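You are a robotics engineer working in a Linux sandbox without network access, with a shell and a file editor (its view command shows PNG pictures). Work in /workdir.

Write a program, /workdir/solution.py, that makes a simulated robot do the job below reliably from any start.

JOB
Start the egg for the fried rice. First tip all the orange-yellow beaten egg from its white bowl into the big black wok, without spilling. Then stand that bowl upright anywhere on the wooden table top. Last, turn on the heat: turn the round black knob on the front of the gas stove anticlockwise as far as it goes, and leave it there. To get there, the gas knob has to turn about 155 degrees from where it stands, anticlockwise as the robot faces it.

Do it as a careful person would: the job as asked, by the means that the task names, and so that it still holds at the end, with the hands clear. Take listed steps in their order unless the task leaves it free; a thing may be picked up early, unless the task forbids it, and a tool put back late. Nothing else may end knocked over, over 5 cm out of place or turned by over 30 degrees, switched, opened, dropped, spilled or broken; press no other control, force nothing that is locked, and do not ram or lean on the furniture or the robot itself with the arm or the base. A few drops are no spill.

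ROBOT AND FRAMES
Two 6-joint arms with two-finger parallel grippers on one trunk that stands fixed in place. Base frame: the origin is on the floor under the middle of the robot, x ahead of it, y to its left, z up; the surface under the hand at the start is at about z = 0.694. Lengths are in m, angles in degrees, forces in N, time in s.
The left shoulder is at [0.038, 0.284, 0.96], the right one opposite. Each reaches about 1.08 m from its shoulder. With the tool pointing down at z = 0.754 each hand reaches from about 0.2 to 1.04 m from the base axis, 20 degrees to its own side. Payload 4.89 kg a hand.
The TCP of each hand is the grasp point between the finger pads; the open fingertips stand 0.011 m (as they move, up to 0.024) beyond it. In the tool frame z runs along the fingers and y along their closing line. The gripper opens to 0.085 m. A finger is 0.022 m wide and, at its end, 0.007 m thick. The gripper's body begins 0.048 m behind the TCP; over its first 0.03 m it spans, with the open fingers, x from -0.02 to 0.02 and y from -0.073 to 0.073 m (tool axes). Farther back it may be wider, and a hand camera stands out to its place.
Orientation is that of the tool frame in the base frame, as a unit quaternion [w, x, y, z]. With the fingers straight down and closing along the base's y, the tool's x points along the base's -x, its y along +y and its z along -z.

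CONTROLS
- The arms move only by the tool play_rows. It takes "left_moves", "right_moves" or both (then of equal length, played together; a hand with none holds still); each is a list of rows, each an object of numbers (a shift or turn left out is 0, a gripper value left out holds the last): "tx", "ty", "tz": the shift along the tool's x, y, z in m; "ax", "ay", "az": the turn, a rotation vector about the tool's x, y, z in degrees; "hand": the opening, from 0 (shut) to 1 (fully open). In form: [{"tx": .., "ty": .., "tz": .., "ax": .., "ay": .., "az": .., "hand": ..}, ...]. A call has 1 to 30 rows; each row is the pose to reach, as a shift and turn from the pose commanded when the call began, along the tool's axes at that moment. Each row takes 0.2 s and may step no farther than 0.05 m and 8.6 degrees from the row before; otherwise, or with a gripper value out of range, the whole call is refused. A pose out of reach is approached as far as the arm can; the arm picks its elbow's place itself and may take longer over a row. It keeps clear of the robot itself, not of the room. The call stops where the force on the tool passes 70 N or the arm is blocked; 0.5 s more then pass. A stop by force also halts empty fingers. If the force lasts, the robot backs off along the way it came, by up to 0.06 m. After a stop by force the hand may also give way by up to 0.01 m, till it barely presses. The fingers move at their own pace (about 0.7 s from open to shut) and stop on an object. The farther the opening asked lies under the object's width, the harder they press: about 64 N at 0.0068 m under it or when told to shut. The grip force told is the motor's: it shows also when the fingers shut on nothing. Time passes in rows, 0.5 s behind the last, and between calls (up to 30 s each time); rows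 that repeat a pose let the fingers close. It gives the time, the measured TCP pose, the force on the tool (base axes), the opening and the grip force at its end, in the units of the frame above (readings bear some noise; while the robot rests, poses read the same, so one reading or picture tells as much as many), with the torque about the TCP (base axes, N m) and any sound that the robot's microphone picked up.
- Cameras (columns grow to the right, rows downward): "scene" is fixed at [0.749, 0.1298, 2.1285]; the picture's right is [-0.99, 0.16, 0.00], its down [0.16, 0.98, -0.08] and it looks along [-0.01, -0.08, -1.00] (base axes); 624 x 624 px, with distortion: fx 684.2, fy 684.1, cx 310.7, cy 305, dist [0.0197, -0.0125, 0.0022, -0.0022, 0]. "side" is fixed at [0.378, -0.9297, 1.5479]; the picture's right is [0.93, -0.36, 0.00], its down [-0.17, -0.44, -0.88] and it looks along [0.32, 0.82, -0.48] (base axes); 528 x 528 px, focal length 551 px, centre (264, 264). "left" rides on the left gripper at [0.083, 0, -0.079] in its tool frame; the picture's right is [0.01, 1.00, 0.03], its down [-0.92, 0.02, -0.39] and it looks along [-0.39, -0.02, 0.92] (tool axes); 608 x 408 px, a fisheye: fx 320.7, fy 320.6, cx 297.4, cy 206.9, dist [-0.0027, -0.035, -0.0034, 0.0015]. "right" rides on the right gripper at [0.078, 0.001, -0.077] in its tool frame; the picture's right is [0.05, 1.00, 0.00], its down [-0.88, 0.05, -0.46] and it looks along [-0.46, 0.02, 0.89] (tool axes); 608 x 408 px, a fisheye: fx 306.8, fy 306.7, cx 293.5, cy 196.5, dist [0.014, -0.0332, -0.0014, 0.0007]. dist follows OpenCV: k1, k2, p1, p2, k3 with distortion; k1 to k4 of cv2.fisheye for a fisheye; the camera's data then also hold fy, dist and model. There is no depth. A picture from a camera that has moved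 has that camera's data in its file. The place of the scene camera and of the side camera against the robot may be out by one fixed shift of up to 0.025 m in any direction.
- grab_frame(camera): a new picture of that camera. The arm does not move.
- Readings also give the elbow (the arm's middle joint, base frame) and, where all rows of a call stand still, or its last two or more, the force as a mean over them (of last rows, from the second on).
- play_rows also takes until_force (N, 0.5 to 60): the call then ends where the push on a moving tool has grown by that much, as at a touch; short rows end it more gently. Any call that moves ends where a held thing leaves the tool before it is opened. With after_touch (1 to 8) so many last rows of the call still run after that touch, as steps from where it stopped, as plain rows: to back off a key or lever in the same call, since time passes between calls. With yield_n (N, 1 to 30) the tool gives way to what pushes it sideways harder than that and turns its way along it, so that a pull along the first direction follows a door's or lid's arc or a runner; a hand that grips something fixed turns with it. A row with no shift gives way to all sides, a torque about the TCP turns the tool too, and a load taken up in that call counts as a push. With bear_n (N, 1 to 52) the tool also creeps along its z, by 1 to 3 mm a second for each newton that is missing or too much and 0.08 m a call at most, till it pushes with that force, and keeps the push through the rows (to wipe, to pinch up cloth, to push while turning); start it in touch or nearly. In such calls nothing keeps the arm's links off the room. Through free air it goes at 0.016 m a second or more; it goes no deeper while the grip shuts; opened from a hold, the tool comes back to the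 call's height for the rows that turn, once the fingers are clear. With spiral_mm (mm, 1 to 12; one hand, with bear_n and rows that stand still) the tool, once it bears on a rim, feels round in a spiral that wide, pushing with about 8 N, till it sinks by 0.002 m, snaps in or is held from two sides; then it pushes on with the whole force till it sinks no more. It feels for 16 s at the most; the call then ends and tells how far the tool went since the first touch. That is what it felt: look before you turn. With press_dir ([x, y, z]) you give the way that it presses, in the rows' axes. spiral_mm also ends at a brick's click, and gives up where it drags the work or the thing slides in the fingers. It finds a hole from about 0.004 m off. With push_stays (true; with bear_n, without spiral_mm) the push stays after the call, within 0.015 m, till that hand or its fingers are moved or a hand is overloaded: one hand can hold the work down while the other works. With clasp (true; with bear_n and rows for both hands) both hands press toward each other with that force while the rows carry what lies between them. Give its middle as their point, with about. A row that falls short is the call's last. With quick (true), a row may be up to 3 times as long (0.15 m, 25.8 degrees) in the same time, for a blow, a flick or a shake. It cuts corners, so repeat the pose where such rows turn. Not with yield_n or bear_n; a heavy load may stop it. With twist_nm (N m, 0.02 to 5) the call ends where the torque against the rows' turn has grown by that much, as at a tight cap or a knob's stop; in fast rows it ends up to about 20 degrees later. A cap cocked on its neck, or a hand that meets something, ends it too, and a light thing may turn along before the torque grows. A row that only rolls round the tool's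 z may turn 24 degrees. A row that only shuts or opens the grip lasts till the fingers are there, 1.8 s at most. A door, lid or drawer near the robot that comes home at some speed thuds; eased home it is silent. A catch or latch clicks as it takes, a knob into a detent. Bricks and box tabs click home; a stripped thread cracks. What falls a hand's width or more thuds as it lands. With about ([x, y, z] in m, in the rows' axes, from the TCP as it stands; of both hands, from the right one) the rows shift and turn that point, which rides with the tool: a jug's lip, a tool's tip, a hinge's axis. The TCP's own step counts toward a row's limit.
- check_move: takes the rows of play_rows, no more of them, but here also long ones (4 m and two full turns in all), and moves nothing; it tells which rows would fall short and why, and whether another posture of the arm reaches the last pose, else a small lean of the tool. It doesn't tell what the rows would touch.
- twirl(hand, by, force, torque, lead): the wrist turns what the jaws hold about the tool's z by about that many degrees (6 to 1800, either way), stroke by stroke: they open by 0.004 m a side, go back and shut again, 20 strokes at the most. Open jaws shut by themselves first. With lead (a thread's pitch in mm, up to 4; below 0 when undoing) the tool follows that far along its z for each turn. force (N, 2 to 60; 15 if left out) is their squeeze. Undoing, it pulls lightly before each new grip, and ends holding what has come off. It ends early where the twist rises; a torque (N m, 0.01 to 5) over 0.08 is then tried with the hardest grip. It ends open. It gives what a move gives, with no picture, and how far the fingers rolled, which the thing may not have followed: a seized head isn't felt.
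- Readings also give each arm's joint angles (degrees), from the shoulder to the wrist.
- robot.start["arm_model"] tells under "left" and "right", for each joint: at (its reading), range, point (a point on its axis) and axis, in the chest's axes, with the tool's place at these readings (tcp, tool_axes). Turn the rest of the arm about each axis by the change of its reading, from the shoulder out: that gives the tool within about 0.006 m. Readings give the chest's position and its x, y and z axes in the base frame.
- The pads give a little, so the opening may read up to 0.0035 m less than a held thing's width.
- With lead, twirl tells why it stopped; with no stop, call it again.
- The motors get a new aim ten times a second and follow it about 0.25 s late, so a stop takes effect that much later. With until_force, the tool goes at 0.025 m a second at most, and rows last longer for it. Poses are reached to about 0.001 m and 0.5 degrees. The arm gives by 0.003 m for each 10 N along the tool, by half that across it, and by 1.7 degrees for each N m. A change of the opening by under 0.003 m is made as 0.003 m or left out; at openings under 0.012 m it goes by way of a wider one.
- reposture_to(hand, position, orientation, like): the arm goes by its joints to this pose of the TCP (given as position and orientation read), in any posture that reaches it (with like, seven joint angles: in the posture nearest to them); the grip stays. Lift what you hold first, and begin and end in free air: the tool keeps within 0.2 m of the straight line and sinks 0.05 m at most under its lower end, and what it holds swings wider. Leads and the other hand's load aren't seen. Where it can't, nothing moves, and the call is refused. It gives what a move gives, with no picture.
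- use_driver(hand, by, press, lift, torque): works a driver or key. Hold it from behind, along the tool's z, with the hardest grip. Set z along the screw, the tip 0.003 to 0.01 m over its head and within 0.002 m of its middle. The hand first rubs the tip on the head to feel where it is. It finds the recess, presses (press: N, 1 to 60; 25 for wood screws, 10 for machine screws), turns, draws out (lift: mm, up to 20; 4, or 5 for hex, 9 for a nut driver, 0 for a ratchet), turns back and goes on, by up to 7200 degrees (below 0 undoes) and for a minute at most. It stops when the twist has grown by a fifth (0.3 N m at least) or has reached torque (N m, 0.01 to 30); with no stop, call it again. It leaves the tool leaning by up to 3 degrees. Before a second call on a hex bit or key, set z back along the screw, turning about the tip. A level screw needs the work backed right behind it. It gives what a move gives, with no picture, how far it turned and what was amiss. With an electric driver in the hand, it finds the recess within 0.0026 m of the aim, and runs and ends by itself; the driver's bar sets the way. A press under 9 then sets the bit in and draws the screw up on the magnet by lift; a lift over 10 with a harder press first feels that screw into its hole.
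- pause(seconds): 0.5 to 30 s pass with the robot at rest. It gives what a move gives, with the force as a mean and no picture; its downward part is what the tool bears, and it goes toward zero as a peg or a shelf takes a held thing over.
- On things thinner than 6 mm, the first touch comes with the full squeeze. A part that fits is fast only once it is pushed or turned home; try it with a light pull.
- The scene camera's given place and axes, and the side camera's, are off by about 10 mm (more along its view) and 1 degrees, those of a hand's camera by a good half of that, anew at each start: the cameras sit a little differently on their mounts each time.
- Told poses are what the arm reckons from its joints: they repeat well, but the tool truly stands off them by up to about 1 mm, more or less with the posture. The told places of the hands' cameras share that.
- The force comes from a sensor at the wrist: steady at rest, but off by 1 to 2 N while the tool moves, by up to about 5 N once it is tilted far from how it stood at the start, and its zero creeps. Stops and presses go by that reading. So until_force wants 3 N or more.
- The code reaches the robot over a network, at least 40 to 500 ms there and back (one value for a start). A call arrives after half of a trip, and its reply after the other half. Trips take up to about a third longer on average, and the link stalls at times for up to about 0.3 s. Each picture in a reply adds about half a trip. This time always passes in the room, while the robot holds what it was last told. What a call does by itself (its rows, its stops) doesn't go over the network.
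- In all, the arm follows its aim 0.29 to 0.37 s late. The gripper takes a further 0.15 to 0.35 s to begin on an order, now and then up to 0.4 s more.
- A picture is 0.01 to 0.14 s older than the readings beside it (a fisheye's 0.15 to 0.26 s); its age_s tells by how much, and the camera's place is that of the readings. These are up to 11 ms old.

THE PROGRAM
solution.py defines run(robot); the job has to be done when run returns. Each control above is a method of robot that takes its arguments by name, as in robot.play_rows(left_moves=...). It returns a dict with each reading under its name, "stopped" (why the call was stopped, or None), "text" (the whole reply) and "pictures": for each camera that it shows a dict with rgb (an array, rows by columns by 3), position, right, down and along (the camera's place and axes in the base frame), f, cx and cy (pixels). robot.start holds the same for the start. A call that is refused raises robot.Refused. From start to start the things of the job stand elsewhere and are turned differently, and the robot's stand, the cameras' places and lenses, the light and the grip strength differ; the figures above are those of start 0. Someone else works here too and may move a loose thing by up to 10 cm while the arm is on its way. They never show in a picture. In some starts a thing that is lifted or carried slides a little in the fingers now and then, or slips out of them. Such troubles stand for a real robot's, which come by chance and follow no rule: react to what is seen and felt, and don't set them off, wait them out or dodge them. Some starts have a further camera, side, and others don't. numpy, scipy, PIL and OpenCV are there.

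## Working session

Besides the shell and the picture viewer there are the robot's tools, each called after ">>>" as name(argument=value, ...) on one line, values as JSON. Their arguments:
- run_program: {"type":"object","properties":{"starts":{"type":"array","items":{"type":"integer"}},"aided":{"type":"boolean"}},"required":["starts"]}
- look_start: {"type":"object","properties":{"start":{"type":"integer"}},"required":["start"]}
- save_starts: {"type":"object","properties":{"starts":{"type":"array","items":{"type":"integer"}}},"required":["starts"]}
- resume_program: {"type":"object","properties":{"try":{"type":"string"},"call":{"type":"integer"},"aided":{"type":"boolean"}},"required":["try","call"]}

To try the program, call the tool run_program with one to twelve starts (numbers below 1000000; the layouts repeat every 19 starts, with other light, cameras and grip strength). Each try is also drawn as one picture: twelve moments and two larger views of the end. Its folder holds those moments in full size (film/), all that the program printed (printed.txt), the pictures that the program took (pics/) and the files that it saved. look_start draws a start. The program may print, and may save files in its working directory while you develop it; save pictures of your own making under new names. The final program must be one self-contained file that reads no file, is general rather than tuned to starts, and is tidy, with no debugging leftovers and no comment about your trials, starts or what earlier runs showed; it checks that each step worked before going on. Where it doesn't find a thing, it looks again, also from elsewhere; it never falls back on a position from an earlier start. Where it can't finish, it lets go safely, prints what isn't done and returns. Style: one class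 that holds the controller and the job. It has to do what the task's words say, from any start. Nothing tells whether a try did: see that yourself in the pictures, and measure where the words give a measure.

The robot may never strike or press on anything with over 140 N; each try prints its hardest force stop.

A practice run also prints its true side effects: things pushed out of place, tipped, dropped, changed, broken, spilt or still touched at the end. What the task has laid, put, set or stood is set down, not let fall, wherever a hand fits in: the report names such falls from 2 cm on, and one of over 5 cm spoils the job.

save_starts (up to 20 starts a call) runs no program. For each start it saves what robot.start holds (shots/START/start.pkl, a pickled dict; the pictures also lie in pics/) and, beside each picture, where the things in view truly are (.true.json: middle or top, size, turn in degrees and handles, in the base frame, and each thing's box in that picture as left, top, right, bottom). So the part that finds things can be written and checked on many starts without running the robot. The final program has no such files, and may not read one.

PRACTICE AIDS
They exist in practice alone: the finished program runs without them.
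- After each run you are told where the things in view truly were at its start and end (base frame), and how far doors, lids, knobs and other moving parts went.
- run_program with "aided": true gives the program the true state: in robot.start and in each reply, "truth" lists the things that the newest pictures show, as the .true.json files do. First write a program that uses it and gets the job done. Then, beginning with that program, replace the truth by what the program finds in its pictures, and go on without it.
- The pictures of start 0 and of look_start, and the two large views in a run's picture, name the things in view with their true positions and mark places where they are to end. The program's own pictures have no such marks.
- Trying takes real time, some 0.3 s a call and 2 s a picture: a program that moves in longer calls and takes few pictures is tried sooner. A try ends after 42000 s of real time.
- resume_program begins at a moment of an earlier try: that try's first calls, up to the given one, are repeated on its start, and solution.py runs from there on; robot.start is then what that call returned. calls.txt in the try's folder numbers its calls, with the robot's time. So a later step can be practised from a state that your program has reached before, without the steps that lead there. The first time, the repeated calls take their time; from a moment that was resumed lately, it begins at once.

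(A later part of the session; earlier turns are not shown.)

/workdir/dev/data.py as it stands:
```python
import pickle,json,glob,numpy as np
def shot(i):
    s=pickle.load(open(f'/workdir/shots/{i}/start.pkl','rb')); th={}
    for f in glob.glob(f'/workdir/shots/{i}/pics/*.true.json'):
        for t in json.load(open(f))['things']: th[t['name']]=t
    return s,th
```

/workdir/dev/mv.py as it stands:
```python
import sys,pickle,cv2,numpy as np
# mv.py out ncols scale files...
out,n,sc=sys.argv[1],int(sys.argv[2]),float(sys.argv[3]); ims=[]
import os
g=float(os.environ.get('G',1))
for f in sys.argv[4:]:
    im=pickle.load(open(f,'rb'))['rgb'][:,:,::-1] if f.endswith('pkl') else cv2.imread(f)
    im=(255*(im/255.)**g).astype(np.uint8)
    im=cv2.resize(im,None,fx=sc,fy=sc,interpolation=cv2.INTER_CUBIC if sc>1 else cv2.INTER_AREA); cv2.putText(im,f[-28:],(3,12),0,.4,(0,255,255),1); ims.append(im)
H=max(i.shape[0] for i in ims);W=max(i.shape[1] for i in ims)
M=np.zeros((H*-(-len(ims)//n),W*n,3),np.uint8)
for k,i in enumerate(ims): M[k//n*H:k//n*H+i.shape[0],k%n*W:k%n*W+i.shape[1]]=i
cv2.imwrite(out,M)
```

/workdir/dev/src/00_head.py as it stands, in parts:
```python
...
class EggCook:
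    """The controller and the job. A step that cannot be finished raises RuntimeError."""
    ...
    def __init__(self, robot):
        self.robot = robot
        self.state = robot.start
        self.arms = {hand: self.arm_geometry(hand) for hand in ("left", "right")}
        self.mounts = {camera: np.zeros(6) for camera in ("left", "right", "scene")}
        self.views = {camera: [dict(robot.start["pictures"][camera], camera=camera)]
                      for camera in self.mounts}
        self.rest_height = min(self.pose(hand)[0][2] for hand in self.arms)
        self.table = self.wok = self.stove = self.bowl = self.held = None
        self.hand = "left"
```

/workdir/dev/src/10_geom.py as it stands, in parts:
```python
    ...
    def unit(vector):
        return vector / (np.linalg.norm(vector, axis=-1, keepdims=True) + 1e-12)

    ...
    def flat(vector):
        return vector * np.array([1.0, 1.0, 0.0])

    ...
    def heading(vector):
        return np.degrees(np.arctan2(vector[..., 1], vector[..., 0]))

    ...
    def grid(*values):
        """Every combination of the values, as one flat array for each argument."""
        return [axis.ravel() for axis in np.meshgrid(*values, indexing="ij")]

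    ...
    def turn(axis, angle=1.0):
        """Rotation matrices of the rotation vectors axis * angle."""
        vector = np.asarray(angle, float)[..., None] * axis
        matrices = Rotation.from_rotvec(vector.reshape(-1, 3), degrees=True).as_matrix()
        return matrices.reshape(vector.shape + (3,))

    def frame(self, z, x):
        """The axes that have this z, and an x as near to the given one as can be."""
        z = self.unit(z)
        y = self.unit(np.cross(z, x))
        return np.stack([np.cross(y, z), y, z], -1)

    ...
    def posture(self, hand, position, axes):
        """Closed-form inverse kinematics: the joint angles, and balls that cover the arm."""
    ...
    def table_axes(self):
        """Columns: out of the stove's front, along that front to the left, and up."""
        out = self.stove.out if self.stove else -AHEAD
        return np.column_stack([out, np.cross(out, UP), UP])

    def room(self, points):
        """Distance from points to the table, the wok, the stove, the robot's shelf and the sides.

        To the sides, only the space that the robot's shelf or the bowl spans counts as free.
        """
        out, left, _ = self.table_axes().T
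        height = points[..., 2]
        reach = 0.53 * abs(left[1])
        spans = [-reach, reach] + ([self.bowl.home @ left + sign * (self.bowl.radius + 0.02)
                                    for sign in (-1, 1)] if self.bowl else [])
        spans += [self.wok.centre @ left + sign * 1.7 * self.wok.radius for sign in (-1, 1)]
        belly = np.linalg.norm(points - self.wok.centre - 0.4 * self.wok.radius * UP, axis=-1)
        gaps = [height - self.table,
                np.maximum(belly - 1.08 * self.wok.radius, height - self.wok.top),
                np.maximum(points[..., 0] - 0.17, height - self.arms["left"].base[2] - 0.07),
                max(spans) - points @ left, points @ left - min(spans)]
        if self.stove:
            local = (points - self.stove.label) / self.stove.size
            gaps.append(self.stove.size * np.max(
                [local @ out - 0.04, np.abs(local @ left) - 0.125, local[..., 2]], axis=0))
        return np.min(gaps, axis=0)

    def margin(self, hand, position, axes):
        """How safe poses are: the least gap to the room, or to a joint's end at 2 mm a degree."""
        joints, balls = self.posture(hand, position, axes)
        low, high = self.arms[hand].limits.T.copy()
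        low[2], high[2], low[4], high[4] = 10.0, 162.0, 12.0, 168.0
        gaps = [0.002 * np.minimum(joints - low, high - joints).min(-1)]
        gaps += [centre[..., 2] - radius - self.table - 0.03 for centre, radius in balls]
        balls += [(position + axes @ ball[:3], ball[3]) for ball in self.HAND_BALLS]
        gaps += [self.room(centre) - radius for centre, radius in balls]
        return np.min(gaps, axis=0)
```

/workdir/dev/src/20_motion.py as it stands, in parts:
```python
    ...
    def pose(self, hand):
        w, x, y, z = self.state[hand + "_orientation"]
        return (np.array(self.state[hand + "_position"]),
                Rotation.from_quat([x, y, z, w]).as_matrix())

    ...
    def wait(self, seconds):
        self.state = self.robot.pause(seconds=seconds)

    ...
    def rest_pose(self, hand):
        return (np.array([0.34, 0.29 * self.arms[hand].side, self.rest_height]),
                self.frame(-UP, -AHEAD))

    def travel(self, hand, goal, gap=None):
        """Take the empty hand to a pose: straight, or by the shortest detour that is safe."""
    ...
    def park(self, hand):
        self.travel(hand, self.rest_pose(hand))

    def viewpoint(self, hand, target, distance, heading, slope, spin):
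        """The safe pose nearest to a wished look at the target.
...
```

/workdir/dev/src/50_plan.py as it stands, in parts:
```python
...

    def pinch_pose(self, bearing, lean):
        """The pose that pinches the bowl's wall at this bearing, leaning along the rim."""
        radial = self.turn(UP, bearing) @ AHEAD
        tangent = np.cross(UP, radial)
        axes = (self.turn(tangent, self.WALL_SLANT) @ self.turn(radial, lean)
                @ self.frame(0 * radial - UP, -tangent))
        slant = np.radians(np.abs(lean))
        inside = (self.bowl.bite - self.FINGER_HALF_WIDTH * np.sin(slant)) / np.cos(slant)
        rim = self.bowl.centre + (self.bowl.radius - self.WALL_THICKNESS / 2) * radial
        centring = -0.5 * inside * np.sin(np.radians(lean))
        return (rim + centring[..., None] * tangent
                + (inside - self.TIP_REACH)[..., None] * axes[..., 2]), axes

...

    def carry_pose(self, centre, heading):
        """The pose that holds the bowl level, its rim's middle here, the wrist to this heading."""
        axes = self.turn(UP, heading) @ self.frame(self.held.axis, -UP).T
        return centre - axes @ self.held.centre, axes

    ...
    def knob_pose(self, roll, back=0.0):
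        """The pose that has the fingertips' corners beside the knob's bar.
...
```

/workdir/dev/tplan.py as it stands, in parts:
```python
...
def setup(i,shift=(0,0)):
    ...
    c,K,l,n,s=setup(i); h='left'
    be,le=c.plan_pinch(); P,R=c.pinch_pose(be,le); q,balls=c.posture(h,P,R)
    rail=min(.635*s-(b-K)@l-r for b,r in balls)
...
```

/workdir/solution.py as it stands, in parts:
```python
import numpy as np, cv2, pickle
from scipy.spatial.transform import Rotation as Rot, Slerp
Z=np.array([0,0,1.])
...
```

```bash
cd /workdir/dev; python3 - <<'E'
import re
p='src/50_plan.py'; s=open(p).read()
a=s.index('    def pinch_pose'); b=s.index('    def carry_pose')
s=s[:a]+'''    def pinch_pose(self, bearing):
        """The pose that pinches the bowl's wall at this bearing, the hand leaning along the rim."""
        radial = self.turn(UP, bearing) @ AHEAD
        tangent = self.arms[self.hand].side * np.cross(UP, radial)
        axes = (self.turn(np.cross(UP, radial), self.WALL_SLANT)
                @ self.turn(np.cross(tangent, UP), self.PINCH_LEAN)
                @ self.frame(0 * radial - UP, -tangent))
        sine, cosine = np.sin(np.radians(self.PINCH_LEAN)), np.cos(np.radians(self.PINCH_LEAN))
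        inside = (self.bowl.bite - self.FINGER_HALF_WIDTH * sine) / cosine
        rim = self.bowl.centre + (self.bowl.radius - self.WALL_THICKNESS / 2) * radial
        return rim - inside * sine / 2 * tangent + (inside - self.TIP_REACH) * axes[..., 2], axes

    def plan_pinch(self):
        """Choose the bearing that leaves room to the arm and the outer finger."""
        bearings = np.arange(-180.0, 180.0, 5.0)
        places, axes = self.pinch_pose(bearings)
        finger = places + 0.02 * self.turn(UP, bearings) @ AHEAD
        margins = np.min([self.margin(self.hand, places + lift * UP, axes)
                          for lift in (0.0, 0.05, 0.1)] + [self.room(finger) - 0.012], axis=0)
        roll = np.abs(self.posture(self.hand, places, axes)[0][:, 5])
        crowding = self.crowding(finger) + self.crowding(places + axes @ self.CAMERA_PLACE)
        best = np.argmax(2e4 * np.minimum(margins, 0.025) - roll - 40 * crowding)
        if margins[best] < 0.0:
            raise RuntimeError("the bowl's rim cannot be reached safely")
        return bearings[best]

'''+s[b:]
open(p,'w').write(s)
s=open('tplan.py').read().replace('be,le=c.plan_pinch(); P,R=c.pinch_pose(be,le)','be=c.plan_pinch(); le=""; P,R=c.pinch_pose(be)'); open('tplan.py','w').write(s)
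E
cat > src/30_cam.py <<'E'
    # ---------------------------------------------------------------- cameras

    def snap(self, camera):
        return dict(self.robot.grab_frame(camera=camera)["pictures"][camera], camera=camera)

    def look(self, hand, goal, gap=None):
        """Go to a pose, let the arm settle, and take a picture."""
        self.travel(hand, goal, gap)
        self.wait(0.5)
        self.views[hand].append(self.snap(hand))
        return self.views[hand][-1]

    def eye(self, view, mount=None):
        """A picture's camera pose, corrected for how the camera sits on its mount."""
        mount = self.mounts[view["camera"]] if mount is None else mount
        axes = self.frame(view["along"], view["right"])
        return view["position"] + axes @ mount[:3], axes @ self.turn(mount[3:])

    def project(self, view, points):
        place, axes = self.eye(view)
        x, y, z = np.moveaxis((points - place) @ axes, -1, 0)
        k = view.get("dist", np.zeros(5))
        if view.get("model") == "fisheye":
            radius = np.hypot(x, y) + 1e-9
            angle = np.minimum(np.arctan2(radius, z), 1.4)
            gain = angle * np.polyval([k[3], k[2], k[1], k[0], 1.0], angle ** 2) / radius
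            x, y = x * gain, y * gain
        else:
            depth = np.maximum(z, 0.7 * np.hypot(x, y))
            x, y = x / depth, y / depth
            square = x * x + y * y
            gain = np.polyval([k[4], k[1], k[0], 1.0], square) + 2 * k[2] * y + 2 * k[3] * x
            x, y = x * gain + k[3] * square, y * gain + k[2] * square
        return view["cx"] + view["f"] * x, view["cy"] + view.get("fy", view["f"]) * y

    def sample(self, view, image, points):
        """An image's values where a two-dimensional array of points is seen."""
        columns, rows = self.project(view, points)
        return cv2.remap(image, columns.astype(np.float32), rows.astype(np.float32),
                         cv2.INTER_LINEAR, borderMode=cv2.BORDER_REPLICATE)

    def visible(self, view, points):
        """Which points lie in the picture, and not behind the camera's own fingers."""
        columns, rows = self.project(view, points)
        height, width = view["rgb"].shape[:2]
        seen = (columns > 2) & (columns < width - 3) & (rows > 2) & (rows < height - 3)
        if view["camera"] in self.arms:
            seen &= np.hypot(columns - view["cx"], rows - view["cy"]) < 0.95 * view["f"]
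            place, axes = self.eye(view)
            origin, mounting = self.arms[view["camera"]].camera
            x, y, z = np.moveaxis((points - place) @ axes @ mounting.T, -1, 0)
            length = (0.016 - origin[0]) / np.minimum(x, -1e-9)
            aside, along = np.abs(origin[1] + length * y), origin[2] + length * z
            half_gap = view.get("gap", self.FULL_GAP) / 2
            seen &= ((along > 0.03 - 0.3 * half_gap) | (aside > half_gap + 0.03 - along)
                     | (aside < 0.7 * half_gap - 0.006))
        return seen

    @staticmethod
    def sheet(origin, first, second, halves, step):
        """A grid of points about an origin: rows along the first axis, columns along the second."""
        a, b = (step * np.arange(-round(half / step), round(half / step) + 1) for half in halves)
        return origin + a[:, None, None] * first + b[None, :, None] * second

    @staticmethod
    def lab(view):
        return cv2.cvtColor(view["rgb"].astype(np.float32) / 255, cv2.COLOR_RGB2Lab)

    def features(self, view):
        """Keypoints of a picture laid onto the table: their rays in camera axes, and their looks."""
        if "features" not in view:
            place, axes = self.eye(view)
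            level = self.table or self.rest_height - 0.52
            step = np.clip((place[2] - level) / view["f"], 0.0013, 0.0022)
            points = self.sheet(np.array([0.65, 0.0, level]), AHEAD, LEFT, (0.42, 0.65), step)
            grey = cv2.cvtColor(self.sample(view, view["rgb"], points), cv2.COLOR_RGB2GRAY)
            seen = self.visible(view, points) & (self.unit(place - points)[..., 2] > 0.45)
            grey = cv2.convertScaleAbs(grey, alpha=130 / max(20, np.median(grey[seen])))
            mask = cv2.erode(seen.astype(np.uint8), np.ones((9, 9)))
            keys, looks = cv2.SIFT_create(2500, 3, 0.012, 6).detectAndCompute(grey, mask)
            cells = np.array([key.pt[::-1] + (0.0,) for key in keys]).reshape(-1, 3)
            view["features"] = self.unit(points[0, 0] + step * cells - place) @ axes, looks
        return view["features"]

    def matches(self, first, second):
        """Rays of like keypoints in two pictures that nearly meet, and the heights where they do."""
        (rays_a, looks_a), (rays_b, looks_b) = self.features(first), self.features(second)
        if min(len(rays_a), len(rays_b)) < 2:
            return rays_a[:0], rays_b[:0], np.zeros(0)
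        pairs = np.array([(best.queryIdx, best.trainIdx)
                          for best, other in cv2.BFMatcher().knnMatch(looks_a, looks_b, k=2)
                          if best.distance < 0.8 * other.distance], int).reshape(-1, 2)
        rays_a, rays_b = rays_a[pairs[:, 0]], rays_b[pairs[:, 1]]
        (place_a, axes_a), (place_b, axes_b) = self.eye(first), self.eye(second)
        a, b, base = rays_a @ axes_a.T, rays_b @ axes_b.T, place_b - place_a
        normal = np.cross(a, b)
        depth = self.dot(np.cross(base, b), normal) / (self.dot(normal, normal) + 1e-12)
        near = np.abs(self.unit(normal) @ base) < 0.07
        return rays_a[near], rays_b[near], (place_a[2] + depth * a[:, 2])[near]

    def on_level(self, view, rays, level, mount=None):
        """Where rays in camera axes meet a level."""
        place, axes = self.eye(view, mount)
        rays = rays @ axes.T
        return place + rays * ((level - place[2]) / rays[:, 2:])

    def guess_table(self):
        """The height at which most keypoints of the first pictures lie."""
        firsts = [views[0] for views in self.views.values()]
        heights = np.concatenate([self.matches(*pair)[2]
                                  for pair in itertools.combinations(firsts, 2)])
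        levels = self.rest_height - np.arange(0.25, 0.8, 0.002)
        votes = np.exp(-((heights[:, None] - levels) / 0.015) ** 2).sum(0)
        if votes.max() < 8:
            raise RuntimeError("the table top was not found")
        self.table = levels[np.argmax(votes)]

    def calibrate(self, hand):
        """Fit the hand camera's mount and the table's height, so that its pictures agree."""
        pairs = [(a, b, *self.matches(a, b)[:2])
                 for a, b in itertools.combinations(self.views[hand][:9], 2)]
        spread = np.array([0.004, 0.004, 0.004, 0.5, 0.5, 0.5, 0.03])

        def misses(values, pairs):
            mount, level = (values * spread)[:6], self.table + values[6] * spread[6]
            return [(self.on_level(a, rays_a, level, mount)
                     - self.on_level(b, rays_b, level, mount))[:, :2]
                    for a, b, rays_a, rays_b in pairs]

        def residuals(values, pairs, scale):
            return np.r_[np.concatenate(misses(values, pairs)).ravel() / scale, 0.5 * values]

        values = np.r_[self.mounts[hand], 0.0] / spread
        for gate in (0.05, 0.012, 0.004, 0.002):
            near = [np.linalg.norm(miss, axis=1) < gate for miss in misses(values, pairs)]
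            kept = [(a, b, rays_a[keep], rays_b[keep])
                    for (a, b, rays_a, rays_b), keep in zip(pairs, near)]
            values = least_squares(residuals, values, loss="cauchy", args=(kept, gate / 4)).x
        if sum(keep.sum() for keep in near) < 60:
            return False
        self.mounts[hand] = (values * spread)[:6]
        self.table += values[6] * spread[6]
        return True

    def calibrate_scene(self, hand):
        """Fit the scene camera's mount to what the calibrated hand camera saw of the table."""
        scene = self.views["scene"][0]
        found = [(view, *self.matches(scene, view)[:2]) for view in self.views[hand]]
        rays = np.concatenate([rays for _, rays, _ in found])
        marks = np.concatenate([self.on_level(view, rays, self.table) for view, _, rays in found])
        spread = np.array([0.015, 0.015, 0.02, 1.0, 1.0, 1.0])

        def misses(values):
            return (self.on_level(scene, rays, self.table, values * spread) - marks)[:, :2]

        def residuals(values, keep, scale):
            return np.r_[misses(values)[keep].ravel() / scale, values]

        values = np.zeros(6)
        for gate in (0.1, 0.03, 0.012, 0.006):
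            keep = np.linalg.norm(misses(values), axis=1) < gate
            values = least_squares(residuals, values, loss="soft_l1", args=(keep, gate / 6)).x
        if keep.sum() >= 20:
            self.mounts["scene"] = values * spread

E
cat > src/40_find.py <<'E'
    # ---------------------------------------------------------------- finding things

    def ring(self, count):
        return self.turn(UP, np.arange(count) * 360.0 / count) @ AHEAD

    @staticmethod
    def climb(worth, guess, spread, rounds=10, count=300):
        """Cross-entropy search for the values that are worth most; worth takes rows of values."""
        random = np.random.default_rng(0)
        guess, spread = np.array(guess, float), np.array(spread, float)
        mean, scatter = np.zeros(len(guess)), np.eye(len(guess))
        for _ in range(rounds):
            tries = random.multivariate_normal(mean, scatter, count)
            best = tries[np.argsort(-worth(guess + spread * tries))[:count // 12]]
            mean, scatter = best.mean(0), 0.3 * scatter + 0.7 * np.cov(best.T)
        return guess + spread * mean, worth(guess + spread * mean[None])[0]

    def find_wok(self, view):
        """The wok is the big round edge that is dark inside. Its rim stands a radius high."""
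        shade = cv2.GaussianBlur(np.log(view["rgb"].max(2).astype(np.float32) + 12), (0, 0), 1.2)

        def worth(values, band):
            centres = np.column_stack([values[:, :2], self.table + 1.06 * values[:, 2]])
            inner, outer = (centres[:, None] + (values[:, 2, None, None] + shift) * self.ring(48)
                            for shift in (-band, band))
            edge = self.sample(view, shade, outer) - self.sample(view, shade, inner)
            return (np.clip(edge, -0.5, 0.7) * self.visible(view, outer)).mean(1)

        tries = np.column_stack(self.grid(np.arange(0.5, 1.25, 0.015), np.arange(-0.6, 0.6, 0.015),
                                          np.arange(0.18, 0.28, 0.02)))
        guess = tries[np.argmax(worth(tries, 0.02))]
        (x, y, radius), score = self.climb(lambda values: worth(values, 0.012), guess, [0.01] * 3)
        if score > 0.2:
            self.wok = SimpleNamespace(centre=np.array([x, y, self.table + 1.06 * radius]),
                                       radius=radius, top=self.table + 1.22 * radius, score=score)
        return score > 0.2

    def find_egg(self, views):
        """Likely places of the egg, the best first: even yellow discs in pale surroundings."""
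        step = 0.005
        points = self.sheet(np.array([0.65, 0.0, self.table + 0.035]), AHEAD, LEFT, (0.42, 0.75),
                            step)
        disc = cv2.getStructuringElement(cv2.MORPH_ELLIPSE, (7, 7))
        wide = cv2.getStructuringElement(cv2.MORPH_ELLIPSE, (31, 31))
        total, count = 0.0, 0.5
        for view in views:
            _, red, yellow = np.moveaxis(self.sample(view, self.lab(view), points), -1, 0)
            orange = cv2.GaussianBlur(yellow + np.minimum(0, 2 * red) - np.maximum(0, red - 0.6 * yellow),
                                      (0, 0), 0.7)
            smooth = cv2.medianBlur(orange, 5)
            lead = cv2.erode(orange, disc) - cv2.morphologyEx(smooth, cv2.MORPH_OPEN, wide)
            seen = self.visible(view, points)
            total = total + cv2.dilate(np.clip(lead, 0, 45) * seen, np.ones((9, 9)))
            count = count + seen
        score = cv2.GaussianBlur(total / np.maximum(count, 1.5), (0, 0), 4)
        peaks = (score == ndimage.maximum_filter(score, 21)) & (score > 5)
        self.dbg = np.sort(score[peaks])[::-1][:3]
        return points[peaks][np.argsort(-score[peaks])][:3]

E
cat > tstart.py <<'E'
from tplan import *
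for i in range(38):
    g,K,l,n,s=setup(i); c=EggCook(g.robot); t=time.time()
    c.guess_table(); t1=time.time(); ok=c.find_wok(c.views['scene'][0]); t2=time.time(); e=c.find_egg([v[0] for v in c.views.values()])
    print(i,'table %.3f'%(c.table-g.table),'wok',(c.wok.centre-g.wok.centre).round(3),'%.3f %.2f'%(c.wok.radius/s,c.wok.score),'egg',(e[0]-g.bowl.centre)[:2].round(3),c.dbg.round(0))
print(t1-t,t2-t1,time.time()-t2)
E
python3 tstart.py
```

```text
Traceback (most recent call last):
  File "/workdir/dev/tstart.py", line 4, in <module>
    c.guess_table(); t1=time.time(); ok=c.find_wok(c.views['scene'][0]); t2=time.time(); e=c.find_egg([v[0] for v in c.views.values()])
    ~~~~~~~~~~~~~^^
  File "<string>", line 385, in guess_table
  File "<string>", line 362, in matches
  File "<string>", line 352, in features
  File "<string>", line 325, in visible
AttributeError: 'types.SimpleNamespace' object has no attribute 'camera'
```

```bash
cd /workdir/dev; cat > ed.py <<'E'
import glob
def sub(old,new):
    hits=[f for f in glob.glob('/workdir/dev/src/*.py') if old in open(f).read()]
    assert len(hits)==1 and open(hits[0]).read().count(old)==1,(old,hits)
    s=open(hits[0]).read(); open(hits[0],'w').write(s.replace(old,new))
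def method(name,new):
    import re
    for f in glob.glob('/workdir/dev/src/*.py'):
        s=open(f).read(); m=re.search(r'(    @staticmethod\n)?    def %s\(.*?(?=\n    def |\n    @|\n    # ----|\n\ndef |\Z)'%name,s,re.S)
        if m:
            end=m.end()==len(s)
            open(f,'w').write(s[:m.start()]+(new.strip('\n')+'\n'+('\n' if end else '') if new else '')+s[m.end()+(0 if new else 1):]); return
    raise KeyError(name)
E
python3 - <<'E'
from ed import *
sub('''        self.views = {camera: [dict(robot.start["pictures"][camera], camera=camera)]
                      for camera in self.mounts}''','''        self.views = {camera: [self.view(robot.start, camera)] for camera in self.mounts}''')
method('snap','''
    def view(self, reply, camera):
        """A reply's picture, with the state of the hand that carries its camera."""
        view = dict(reply["pictures"][camera], camera=camera)
        if camera in self.arms:
            view.update(tool=self.pose(camera), gap=self.gap(camera))
        return view

    def snap(self, camera):
        return self.view(self.robot.grab_frame(camera=camera), camera)
''')
sub('''            place, axes = self.eye(view)
            origin, mounting = self.arms[view["camera"]].camera
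            x, y, z = np.moveaxis((points - place) @ axes @ mounting.T, -1, 0)
''','''            place, (tcp, axes) = self.eye(view)[0], view["tool"]
            origin, (x, y, z) = (place - tcp) @ axes, np.moveaxis((points - place) @ axes, -1, 0)
''')
sub('view.get("gap", self.FULL_GAP) / 2','view["gap"] / 2')
E
python3 tstart.py
```

```text
0 table -0.016 wok [ 0.005  0.002 -0.004] 0.220 0.60 egg [ 0.005 -0.007] [37. 23. 21.]
1 table -0.022 wok [ 0.004 -0.008 -0.019] 0.212 0.58 egg [0.003 0.009] [28. 15. 10.]
2 table 0.005 wok [0.011 0.014 0.01 ] 0.214 0.62 egg [0.005 0.004] [21. 20. 10.]
3 table -0.015 wok [-0.003 -0.021 -0.012] 0.212 0.58 egg [0.007 0.001] [28. 22. 16.]
4 table -0.031 wok [-0.036 -0.011 -0.021] 0.218 0.63 egg [-0.013  0.013] [33. 14. 13.]
5 table -0.033 wok [ 0.033  0.004 -0.02 ] 0.220 0.64 egg [0.02  0.024] [29. 26. 14.]
6 table 0.005 wok [-0.021  0.019  0.009] 0.213 0.59 egg [-0.008  0.01 ] [29. 23.  9.]
7 table 0.000 wok [0.017 0.024 0.005] 0.214 0.65 egg [ 0.008 -0.001] [29. 17. 13.]
8 table 0.013 wok [-0.013 -0.007  0.012] 0.209 0.60 egg [-0.003 -0.017] [25. 17.  8.]
9 table 0.017 wok [-0.012 -0.013  0.014] 0.207 0.62 egg [-0.007 -0.014] [34. 16. 13.]
10 table 0.005 wok [-0.014 -0.007  0.007] 0.211 0.60 egg [-0.01  -0.012] [30. 25. 10.]
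11 table -0.009 wok [0.028 0.013 0.   ] 0.218 0.58 egg [0.008 0.   ] [29. 20. 12.]
12 table 0.001 wok [0.007 0.017 0.003] 0.211 0.57 egg [0.003 0.007] [31. 18. 15.]
13 table 0.004 wok [0.001 0.041 0.008] 0.213 0.64 egg [-0.006  0.002] [32. 17. 16.]
14 table -0.002 wok [ 0.007 -0.023  0.001] 0.212 0.63 egg [ 0.006 -0.005] [29. 23. 17.]
15 table 0.014 wok [-0.002  0.029  0.019] 0.213 0.58 egg [0.007 0.013] [27. 12. 11.]
16 table -0.012 wok [-0.002 -0.019 -0.005] 0.217 0.59 egg [-0.006 -0.012] [30. 21. 15.]
17 table -0.028 wok [ 0.007  0.004 -0.019] 0.218 0.61 egg [0.    0.018] [28. 19. 18.]
18 table 0.010 wok [-0.006  0.034  0.009] 0.208 0.66 egg [0.001 0.018] [29. 19. 17.]
19 table 0.003 wok [-0.012 -0.017  0.002] 0.209 0.66 egg [-0.005 -0.012] [37. 14. 13.]
20 table -0.005 wok [-0.002  0.013  0.003] 0.217 0.57 egg [-0.002 -0.002] [30. 18.  9.]
21 table -0.001 wok [ 0.012  0.015 -0.001] 0.210 0.57 egg [ 0.005 -0.016] [27. 14. 13.]
22 table -0.007 wok [0.015 0.016 0.005] 0.220 0.61 egg [-0.003  0.006] [22. 21. 10.]
23 table -0.001 wok [ 0.007 -0.009 -0.004] 0.207 0.49 egg [-0.003 -0.002] [28. 19. 16.]
24 table 0.019 wok [-0.017  0.016  0.022] 0.212 0.59 egg [ 0.    -0.001] [26. 26. 23.]
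25 table 0.037 wok [-0.045  0.003  0.035] 0.208 0.65 egg [-0.028 -0.005] [36. 25. 10.]
26 table -0.015 wok [ 0.003  0.006 -0.013] 0.211 0.60 egg [0.013 0.004] [33. 25. 14.]
27 table -0.004 wok [0.02  0.007 0.002] 0.215 0.57 egg [ 0.007 -0.002] [26. 15. 12.]
28 table 0.001 wok [-0.008 -0.     0.005] 0.213 0.59 egg [-0.002  0.001] [38. 23. 18.]
29 table -0.021 wok [ 0.006 -0.014 -0.021] 0.210 0.58 egg [ 0.01  -0.003] [31. 23. 19.]
30 table 0.024 wok [-0.03   0.018  0.024] 0.210 0.64 egg [-0.002 -0.01 ] [21. 19.  8.]
31 table -0.001 wok [ 0.027 -0.046 -0.   ] 0.210 0.56 egg [ 0.003 -0.013] [24. 18.  8.]
32 table 0.004 wok [-0.004 -0.034  0.005] 0.210 0.62 egg [-0.011 -0.023] [28. 20. 11.]
33 table -0.035 wok [-0.009 -0.046 -0.031] 0.213 0.62 egg [-0.004 -0.02 ] [29. 13.  9.]
34 table 0.014 wok [-0.014 -0.013  0.012] 0.207 0.56 egg [ 0.007 -0.002] [27. 20. 16.]
35 table 0.012 wok [ 0.03  -0.03   0.015] 0.212 0.59 egg [ 0.014 -0.017] [29. 20. 17.]
36 table 0.023 wok [-0.016 -0.026  0.023] 0.209 0.59 egg [ 0.    -0.017] [21. 16. 13.]
37 table -0.018 wok [ 0.01   0.    -0.011] 0.215 0.65 egg [0.001 0.009] [31. 21. 18.]
0.3471407890319824 0.17920541763305664 0.029019594192504883
```

```bash
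cd /workdir/dev; python3 - <<'E'
from ed import *
sub('''        gaps += [self.room(centre) - radius for centre, radius in balls]
''','''        gaps += [self.room(centre) - radius for centre, radius in balls]
        idle, idle_axes = self.pose("right" if hand == "left" else "left")
        gaps += [np.linalg.norm(centre - idle + back * idle_axes[:, 2], axis=-1) - radius - 0.11
                 for centre, radius in balls for back in (0.06, 0.24)]
''')
sub('np.array([0.34, 0.29 * self.arms[hand].side','np.array([0.33, 0.31 * self.arms[hand].side')
E
cat > hook.py <<'E'

import pickle
class Dev(EggCook):
    def __init__(s,robot):
        s.count=0; s.truth={}; s.tag='start'; super().__init__(robot)
    def view(s,reply,camera):
        v=super().view(reply,camera)
        for t in reply.get('truth') or []: s.truth[t['name']]=t
        pickle.dump(dict(v,truth=dict(s.truth),tag=s.tag,t=s.state['t']),open(f'v{s.count:02d}_{camera}.pkl','wb')); s.count+=1
        return v
E
cat > e5.py <<'E'
def run(robot):
    c=Dev(robot); c.guess_table(); c.find_wok(c.views['scene'][0])
    c.park('right'); c.park('left')
    b=c.truth['white egg bowl'];w=c.truth['wok'];k=c.truth['gas knob']; s=w['size'][0]/.475
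    def survey(hand):
        side=c.arms[hand].side
        T=c.flat(c.wok.centre); T=T-(c.wok.radius+.06)*c.unit(T)+UP*c.table; h=c.heading(T-c.arms[hand].base)
        for d,dh,sl,sp in ((.42,-15,28,-65),(.40,10,33,50),(.36,35,48,0)):
            c.look(hand,c.viewpoint(hand,T,d,h+side*dh,sl,side*sp)); print(hand,c.state['t'],c.state[hand+'_joint angles'],round(c.margin(hand,*c.pose(hand)),3))
    c.tag='survey'; survey('left'); print(c.calibrate('left'),c.table,b['foot_top_z'],c.mounts['left'].round(4))
    H=np.array(w['handles']); l=c.unit(H[0]-H[1]); n=np.cross(UP,l); K=np.array(k['pivot'])
    c.stove=SimpleNamespace(out=n,size=s,knob=K+n*.024*s,label=K+s*(-.034*n+.067*l+.034*UP))
    b=c.truth['white egg bowl'];B=np.array(b['centre']); B[2]=b['foot_top_z'][1]
    c.bowl=SimpleNamespace(centre=B,home=B,radius=.0568*s,height=.0565*s,bite=.021); c.crowding=lambda p:0*p[...,0]
    c.tag='bowl'; h=c.heading(l)
    for d,dh,sl,sp in ((.30,-45,32,40),(.26,35,25,70),(.24,0,4,-20)):
        c.look('left',c.viewpoint('left',B,d,h+dh,sl,sp)); print(c.state['t'],c.state['left_joint angles'],round(c.margin('left',*c.pose('left')),3))
    P,R=c.pinch_pose(c.plan_pinch()); c.tag='pre'; c.look('left',(P+UP*.06,R),gap=.03)
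    c.park('left'); c.tag='survey'; survey('right'); c.tag='knob'
    for roll,back,side in ((0,.07,.04),(0,.07,-.04),(0,.04,0)):
        P,R=c.knob_pose(roll,back); c.look('right',(P+l*side+UP*abs(side)/2,R))
    c.park('right')
E
cat src/*.py hook.py e5.py > ../solution.py
```

```text
(no output)
```

>>> run_program(starts=[3,13], aided=true)

```text
start 3: the program ran to its end; ended at 68 s after 43 calls; force stops 0; side effects: none; picture: runs/008_start3/film.png
truly, at the start (base frame, m): white egg bowl middle [0.578, 0.399, 0.727], turned 92.0 degrees; wok middle [0.877, -0.115, 0.876], turned -97.0 degrees; gas knob middle [0.639, -0.153, 0.741], turned to 0.0 degrees (shut 0.0, open 160.0)
truly, at the end (base frame, m): white egg bowl middle [0.578, 0.399, 0.727], turned 92.0 degrees; wok middle [0.877, -0.115, 0.876], turned -97.0 degrees; gas knob middle [0.639, -0.153, 0.741], turned to 0.0 degrees (shut 0.0, open 160.0)
truly, parts that move: gas knob turns from 0 (shut) to 160 (open) degrees: 0 at the start, 0 to 0 on the way, 0 at the end; cartridge bay lid turns from 0 (shut) to 105 (open) degrees: -0 at the start, -0 to -0 on the way, -0 at the end; cartridge lock slider slides from 0 (shut) to 22 (open) mm: 22.2 at the start, 22.2 to 22.2 on the way, 22.2 at the end; dial turns from 0 (shut) to 355 (open) degrees: 0 at the start, 0 to 0 on the way, 0 at the end
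left 9.0 [27.0, 16.5, 0.0, 96.8, 125.7, 83.5, -34.0] 0.085
left 14.4 [17.5, 9.6, 0.0, 127.6, 165.4, 68.0, 73.8] 0.066
left 18.7 [40.6, 19.9, 0.0, 122.4, 175.2, 100.6, 32.2] 0.036
True 0.6985775979679613 [0.699, 0.755] [-0.0019 -0.0033 -0.0097  0.2886 -0.2571  0.3545]
23.8 [4.7, 2.4, 0.0, 124.1, 139.5, 110.5, 36.4] 0.042
27.4 [4.7, 27.4, 0.0, 90.6, 100.6, 114.3, 77.8] 0.035
32.9 [4.1, 23.0, 0.0, 101.3, 116.0, 110.3, -37.6] 0.032
right 45.1 [12.8, -0.7, 0.0, 115.4, 129.1, 85.5, -47.0] 0.049
right 50.6 [-1.5, -8.5, 0.0, 137.9, 151.3, 66.6, 52.6] 0.046
right 54.6 [43.2, 16.8, 0.0, 117.7, 150.2, 121.1, 53.3] 0.033

start 13: the program ran to its end; ended at 65 s after 43 calls; force stops 0; side effects: none; picture: runs/008_start13/film.png
truly, at the start (base frame, m): white egg bowl middle [0.721, 0.153, 0.719], turned -83.0 degrees; wok middle [0.914, -0.153, 0.868], turned -130.0 degrees; gas knob middle [0.695, -0.057, 0.734], turned to 0.0 degrees (shut 0.0, open 160.0)
truly, at the end (base frame, m): white egg bowl middle [0.721, 0.153, 0.719], turned -83.0 degrees; wok middle [0.914, -0.153, 0.868], turned -130.0 degrees; wooden table top [0.772, -0.053, 0.691], turned -130.0 degrees; gas knob middle [0.695, -0.057, 0.734], turned to 0.0 degrees (shut 0.0, open 160.0); light switch rocker middle [0.377, -0.593, 1.239], turned to 7.0 degrees (shut -7.0, open 7.0)
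truly, parts that move: gas knob turns from 0 (shut) to 160 (open) degrees: 0 at the start, 0 to 0 on the way, 0 at the end; cartridge bay lid turns from 0 (shut) to 105 (open) degrees: -0 at the start, -0 to -0 on the way, -0 at the end; dial turns from 0 (shut) to 355 (open) degrees: 0 at the start, 0 to 0 on the way, 0 at the end; cartridge lock slider slides from 0 (shut) to 22 (open) mm: 22.1 at the start, 22.1 to 22.1 on the way, 22.1 at the end; light switch rocker turns from -7 (shut) to 7 (open) degrees: 7 at the start, 7 to 7 on the way, 7 at the end
left 9.0 [25.1, 18.3, 0.0, 92.9, 124.1, 84.1, -35.6] 0.088
left 14.3 [16.0, 10.8, 0.0, 122.9, 161.7, 69.0, 71.5] 0.067
left 18.5 [42.6, 23.1, 0.0, 113.2, 165.6, 107.9, 39.7] 0.064
True 0.691193096223572 [0.691, 0.748] [ 3.30e-03  3.80e-03 -3.00e-04 -7.51e-02  4.40e-01 -2.52e-02]
23.0 [9.3, 16.8, 0.0, 109.1, 147.4, 87.9, 46.6] 0.106
26.6 [11.9, 36.9, 0.0, 72.7, 107.3, 93.5, 74.1] 0.031
30.9 [9.5, 39.9, 0.0, 70.6, 107.4, 87.3, 5.5] 0.032
right 42.3 [13.7, 5.7, 0.0, 110.0, 130.2, 85.7, -46.0] 0.085
right 47.7 [1.5, -0.7, 0.0, 132.6, 155.3, 68.3, 55.3] 0.055
right 51.8 [36.0, 16.2, 0.0, 123.7, 165.9, 112.9, 29.2] 0.053
```

```bash
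cd /workdir/runs; python3 ../dev/mv.py ../pics/m1.png 4 0.62 008_start3/v0[3-9]* 008_start3/v1[34]* 008_start13/v1[0-2]*; python3 ../dev/mv.py ../pics/m2.png 3 0.7 008_start13/film/0[289]*
```

```text
(no output)
```

View /workdir/pics/m1.png

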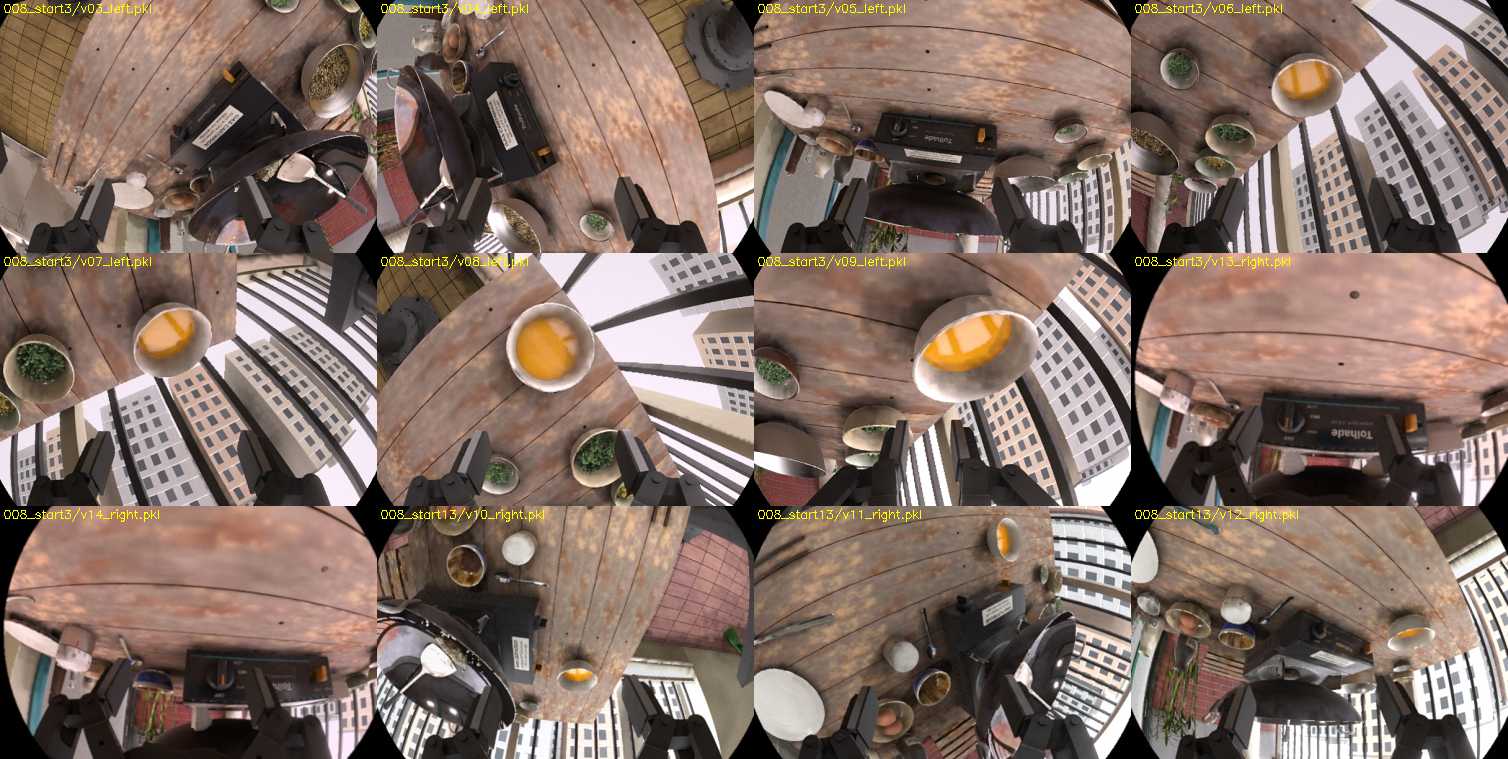

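View /workdir/pics/m2.png

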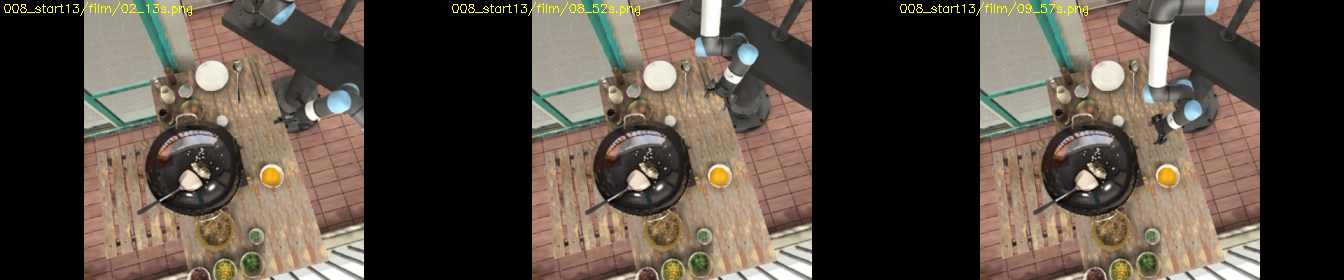

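```bash
cd /workdir/dev; python3 - <<'E'
from ed import *
sub('from scipy.spatial.transform','from scipy.spatial import ConvexHull\nfrom scipy.spatial.transform')
method('room','''
    def room(self, points):
        """Distance from points to the table, the wok, the stove, the robot's shelf and the sides.

        Walls and railings are not looked for: sideways, only the space that is spanned by the
        shelf, the wok's surroundings and the bowl's first place counts as free.
        """
        height = points[..., 2]
        outline = [np.column_stack(self.grid((-0.45, 0.17), (-0.54, 0.54), (0.0,))),
                   self.wok.centre + 2.1 * self.wok.radius * self.ring(16)]
        if self.bowl:
            outline.append(self.bowl.home + (self.bowl.radius + 0.02) * self.ring(16))
        sides = ConvexHull(np.vstack(outline)[:, :2]).equations
        belly = np.linalg.norm(points - self.wok.centre - 0.4 * self.wok.radius * UP, axis=-1)
        gaps = [height - self.table,
                np.maximum(belly - 1.08 * self.wok.radius, height - self.wok.top),
                np.maximum(points[..., 0] - 0.16, height - self.arms["left"].base[2] - 0.07),
                -(points[..., :2] @ sides[:, :2].T + sides[:, 2]).max(-1)]
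        if self.stove:
            out, left, up = np.moveaxis((points - self.stove.label) @ self.table_axes(), -1, 0)
            gaps.append(np.max([out - 0.036 * self.stove.size,
                                np.abs(left) - 0.125 * self.stove.size, up], axis=0))
        return np.min(gaps, axis=0)
''')
E
python3 tplan.py | sed 's/\[ *[-0-9 ]*\] \[ *[-0-9 ]*\]//' ; cat src/*.py hook.py e5.py | sed "s/print(hand,c.state.*/pass/; s/; print(c.state\['t'\].*//" > ../solution.py
```

```text
0 pinch -115.0  hd 173 m 0.075 rail 0.217 | pour [177.73, 225.0, 100.0, 0.03, 0.03] m 0.020  | knob right -45 0.026
1 pinch -75.0  hd -147 m 0.026 rail 0.064 | pour [195.66, 247.5, 25.0, 0.09, 0.03] m 0.022  | knob right -45 0.026
2 pinch -75.0  hd -147 m 0.029 rail 0.075 | pour [195.99, 247.5, 25.0, 0.09, 0.03] m 0.025  | knob right -45 0.026
3 pinch -75.0  hd -147 m 0.027 rail 0.042 | pour [191.77, 247.5, 25.0, 0.09, 0.03] m 0.026  | knob right -45 0.026
4 pinch -120.0  hd 168 m 0.041 rail 0.159 | pour [146.82, 270.0, 50.0, 0.1, 0.07] m 0.030  | knob right -45 0.027
5 pinch -65.0  hd -137 m 0.025 rail 0.064 | pour [167.89, 270.0, 25.0, 0.1, 0.07] m 0.028  | knob right -45 0.027
6 pinch -105.0  hd -177 m 0.062 rail 0.144 | pour [171.84, 247.5, 50.0, 0.09, 0.03] m 0.023  | knob right -45 0.026
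7 pinch -80.0  hd -152 m 0.025 rail 0.208 | pour [173.13, 247.5, 50.0, 0.07, 0.07] m 0.024  | knob right -45 0.027
8 pinch -75.0  hd -147 m 0.026 rail 0.090 | pour [151.03, 270.0, 50.0, 0.1, 0.07] m 0.029  | knob right -45 0.027
9 pinch -100.0  hd -172 m 0.028 rail 0.242 | pour [200.92, 225.0, 75.0, 0.03, 0.03] m 0.016  | knob right -45 0.026
10 pinch -115.0  hd 173 m 0.081 rail 0.205 | pour [173.56, 270.0, 25.0, 0.1, 0.07] m 0.022  | knob right -45 0.027
11 pinch -70.0  hd -142 m 0.030 rail 0.044 | pour [179.19, 225.0, 100.0, 0.03, 0.03] m 0.016  | knob right -45 0.026
12 pinch -100.0  hd -172 m 0.055 rail 0.157 | pour [173.6, 247.5, 50.0, 0.09, 0.03] m 0.025  | knob right -45 0.026
13 pinch -105.0  hd -177 m 0.073 rail 0.434 | pour [168.64, 247.5, 50.0, 0.09, 0.03] m 0.027  | knob right -45 0.007
14 pinch -80.0  hd -152 m 0.032 rail 0.191 | pour [152.71, 225.0, 125.0, 0.03, 0.03] m 0.018  | knob right -45 0.026
15 pinch -55.0  hd -127 m 0.025 rail 0.127 | pour [201.04, 225.0, 50.0, 0.1, 0.03] m 0.022  | knob right -45 0.027
16 pinch -105.0  hd -177 m 0.026 rail 0.209 | pour [225.53, 225.0, 50.0, 0.07, 0.03] m 0.031  | knob right -45 0.026
17 pinch -25.0  hd -97 m 0.026 rail 0.087 | pour [225.52, 225.0, 50.0, 0.03, 0.03] m 0.017  | knob right -45 0.026
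18 pinch -70.0  hd -142 m 0.025 rail 0.137 | pour [171.51, 247.5, 50.0, 0.1, 0.03] m 0.018  | knob right -45 0.027
0.2229156494140625
```

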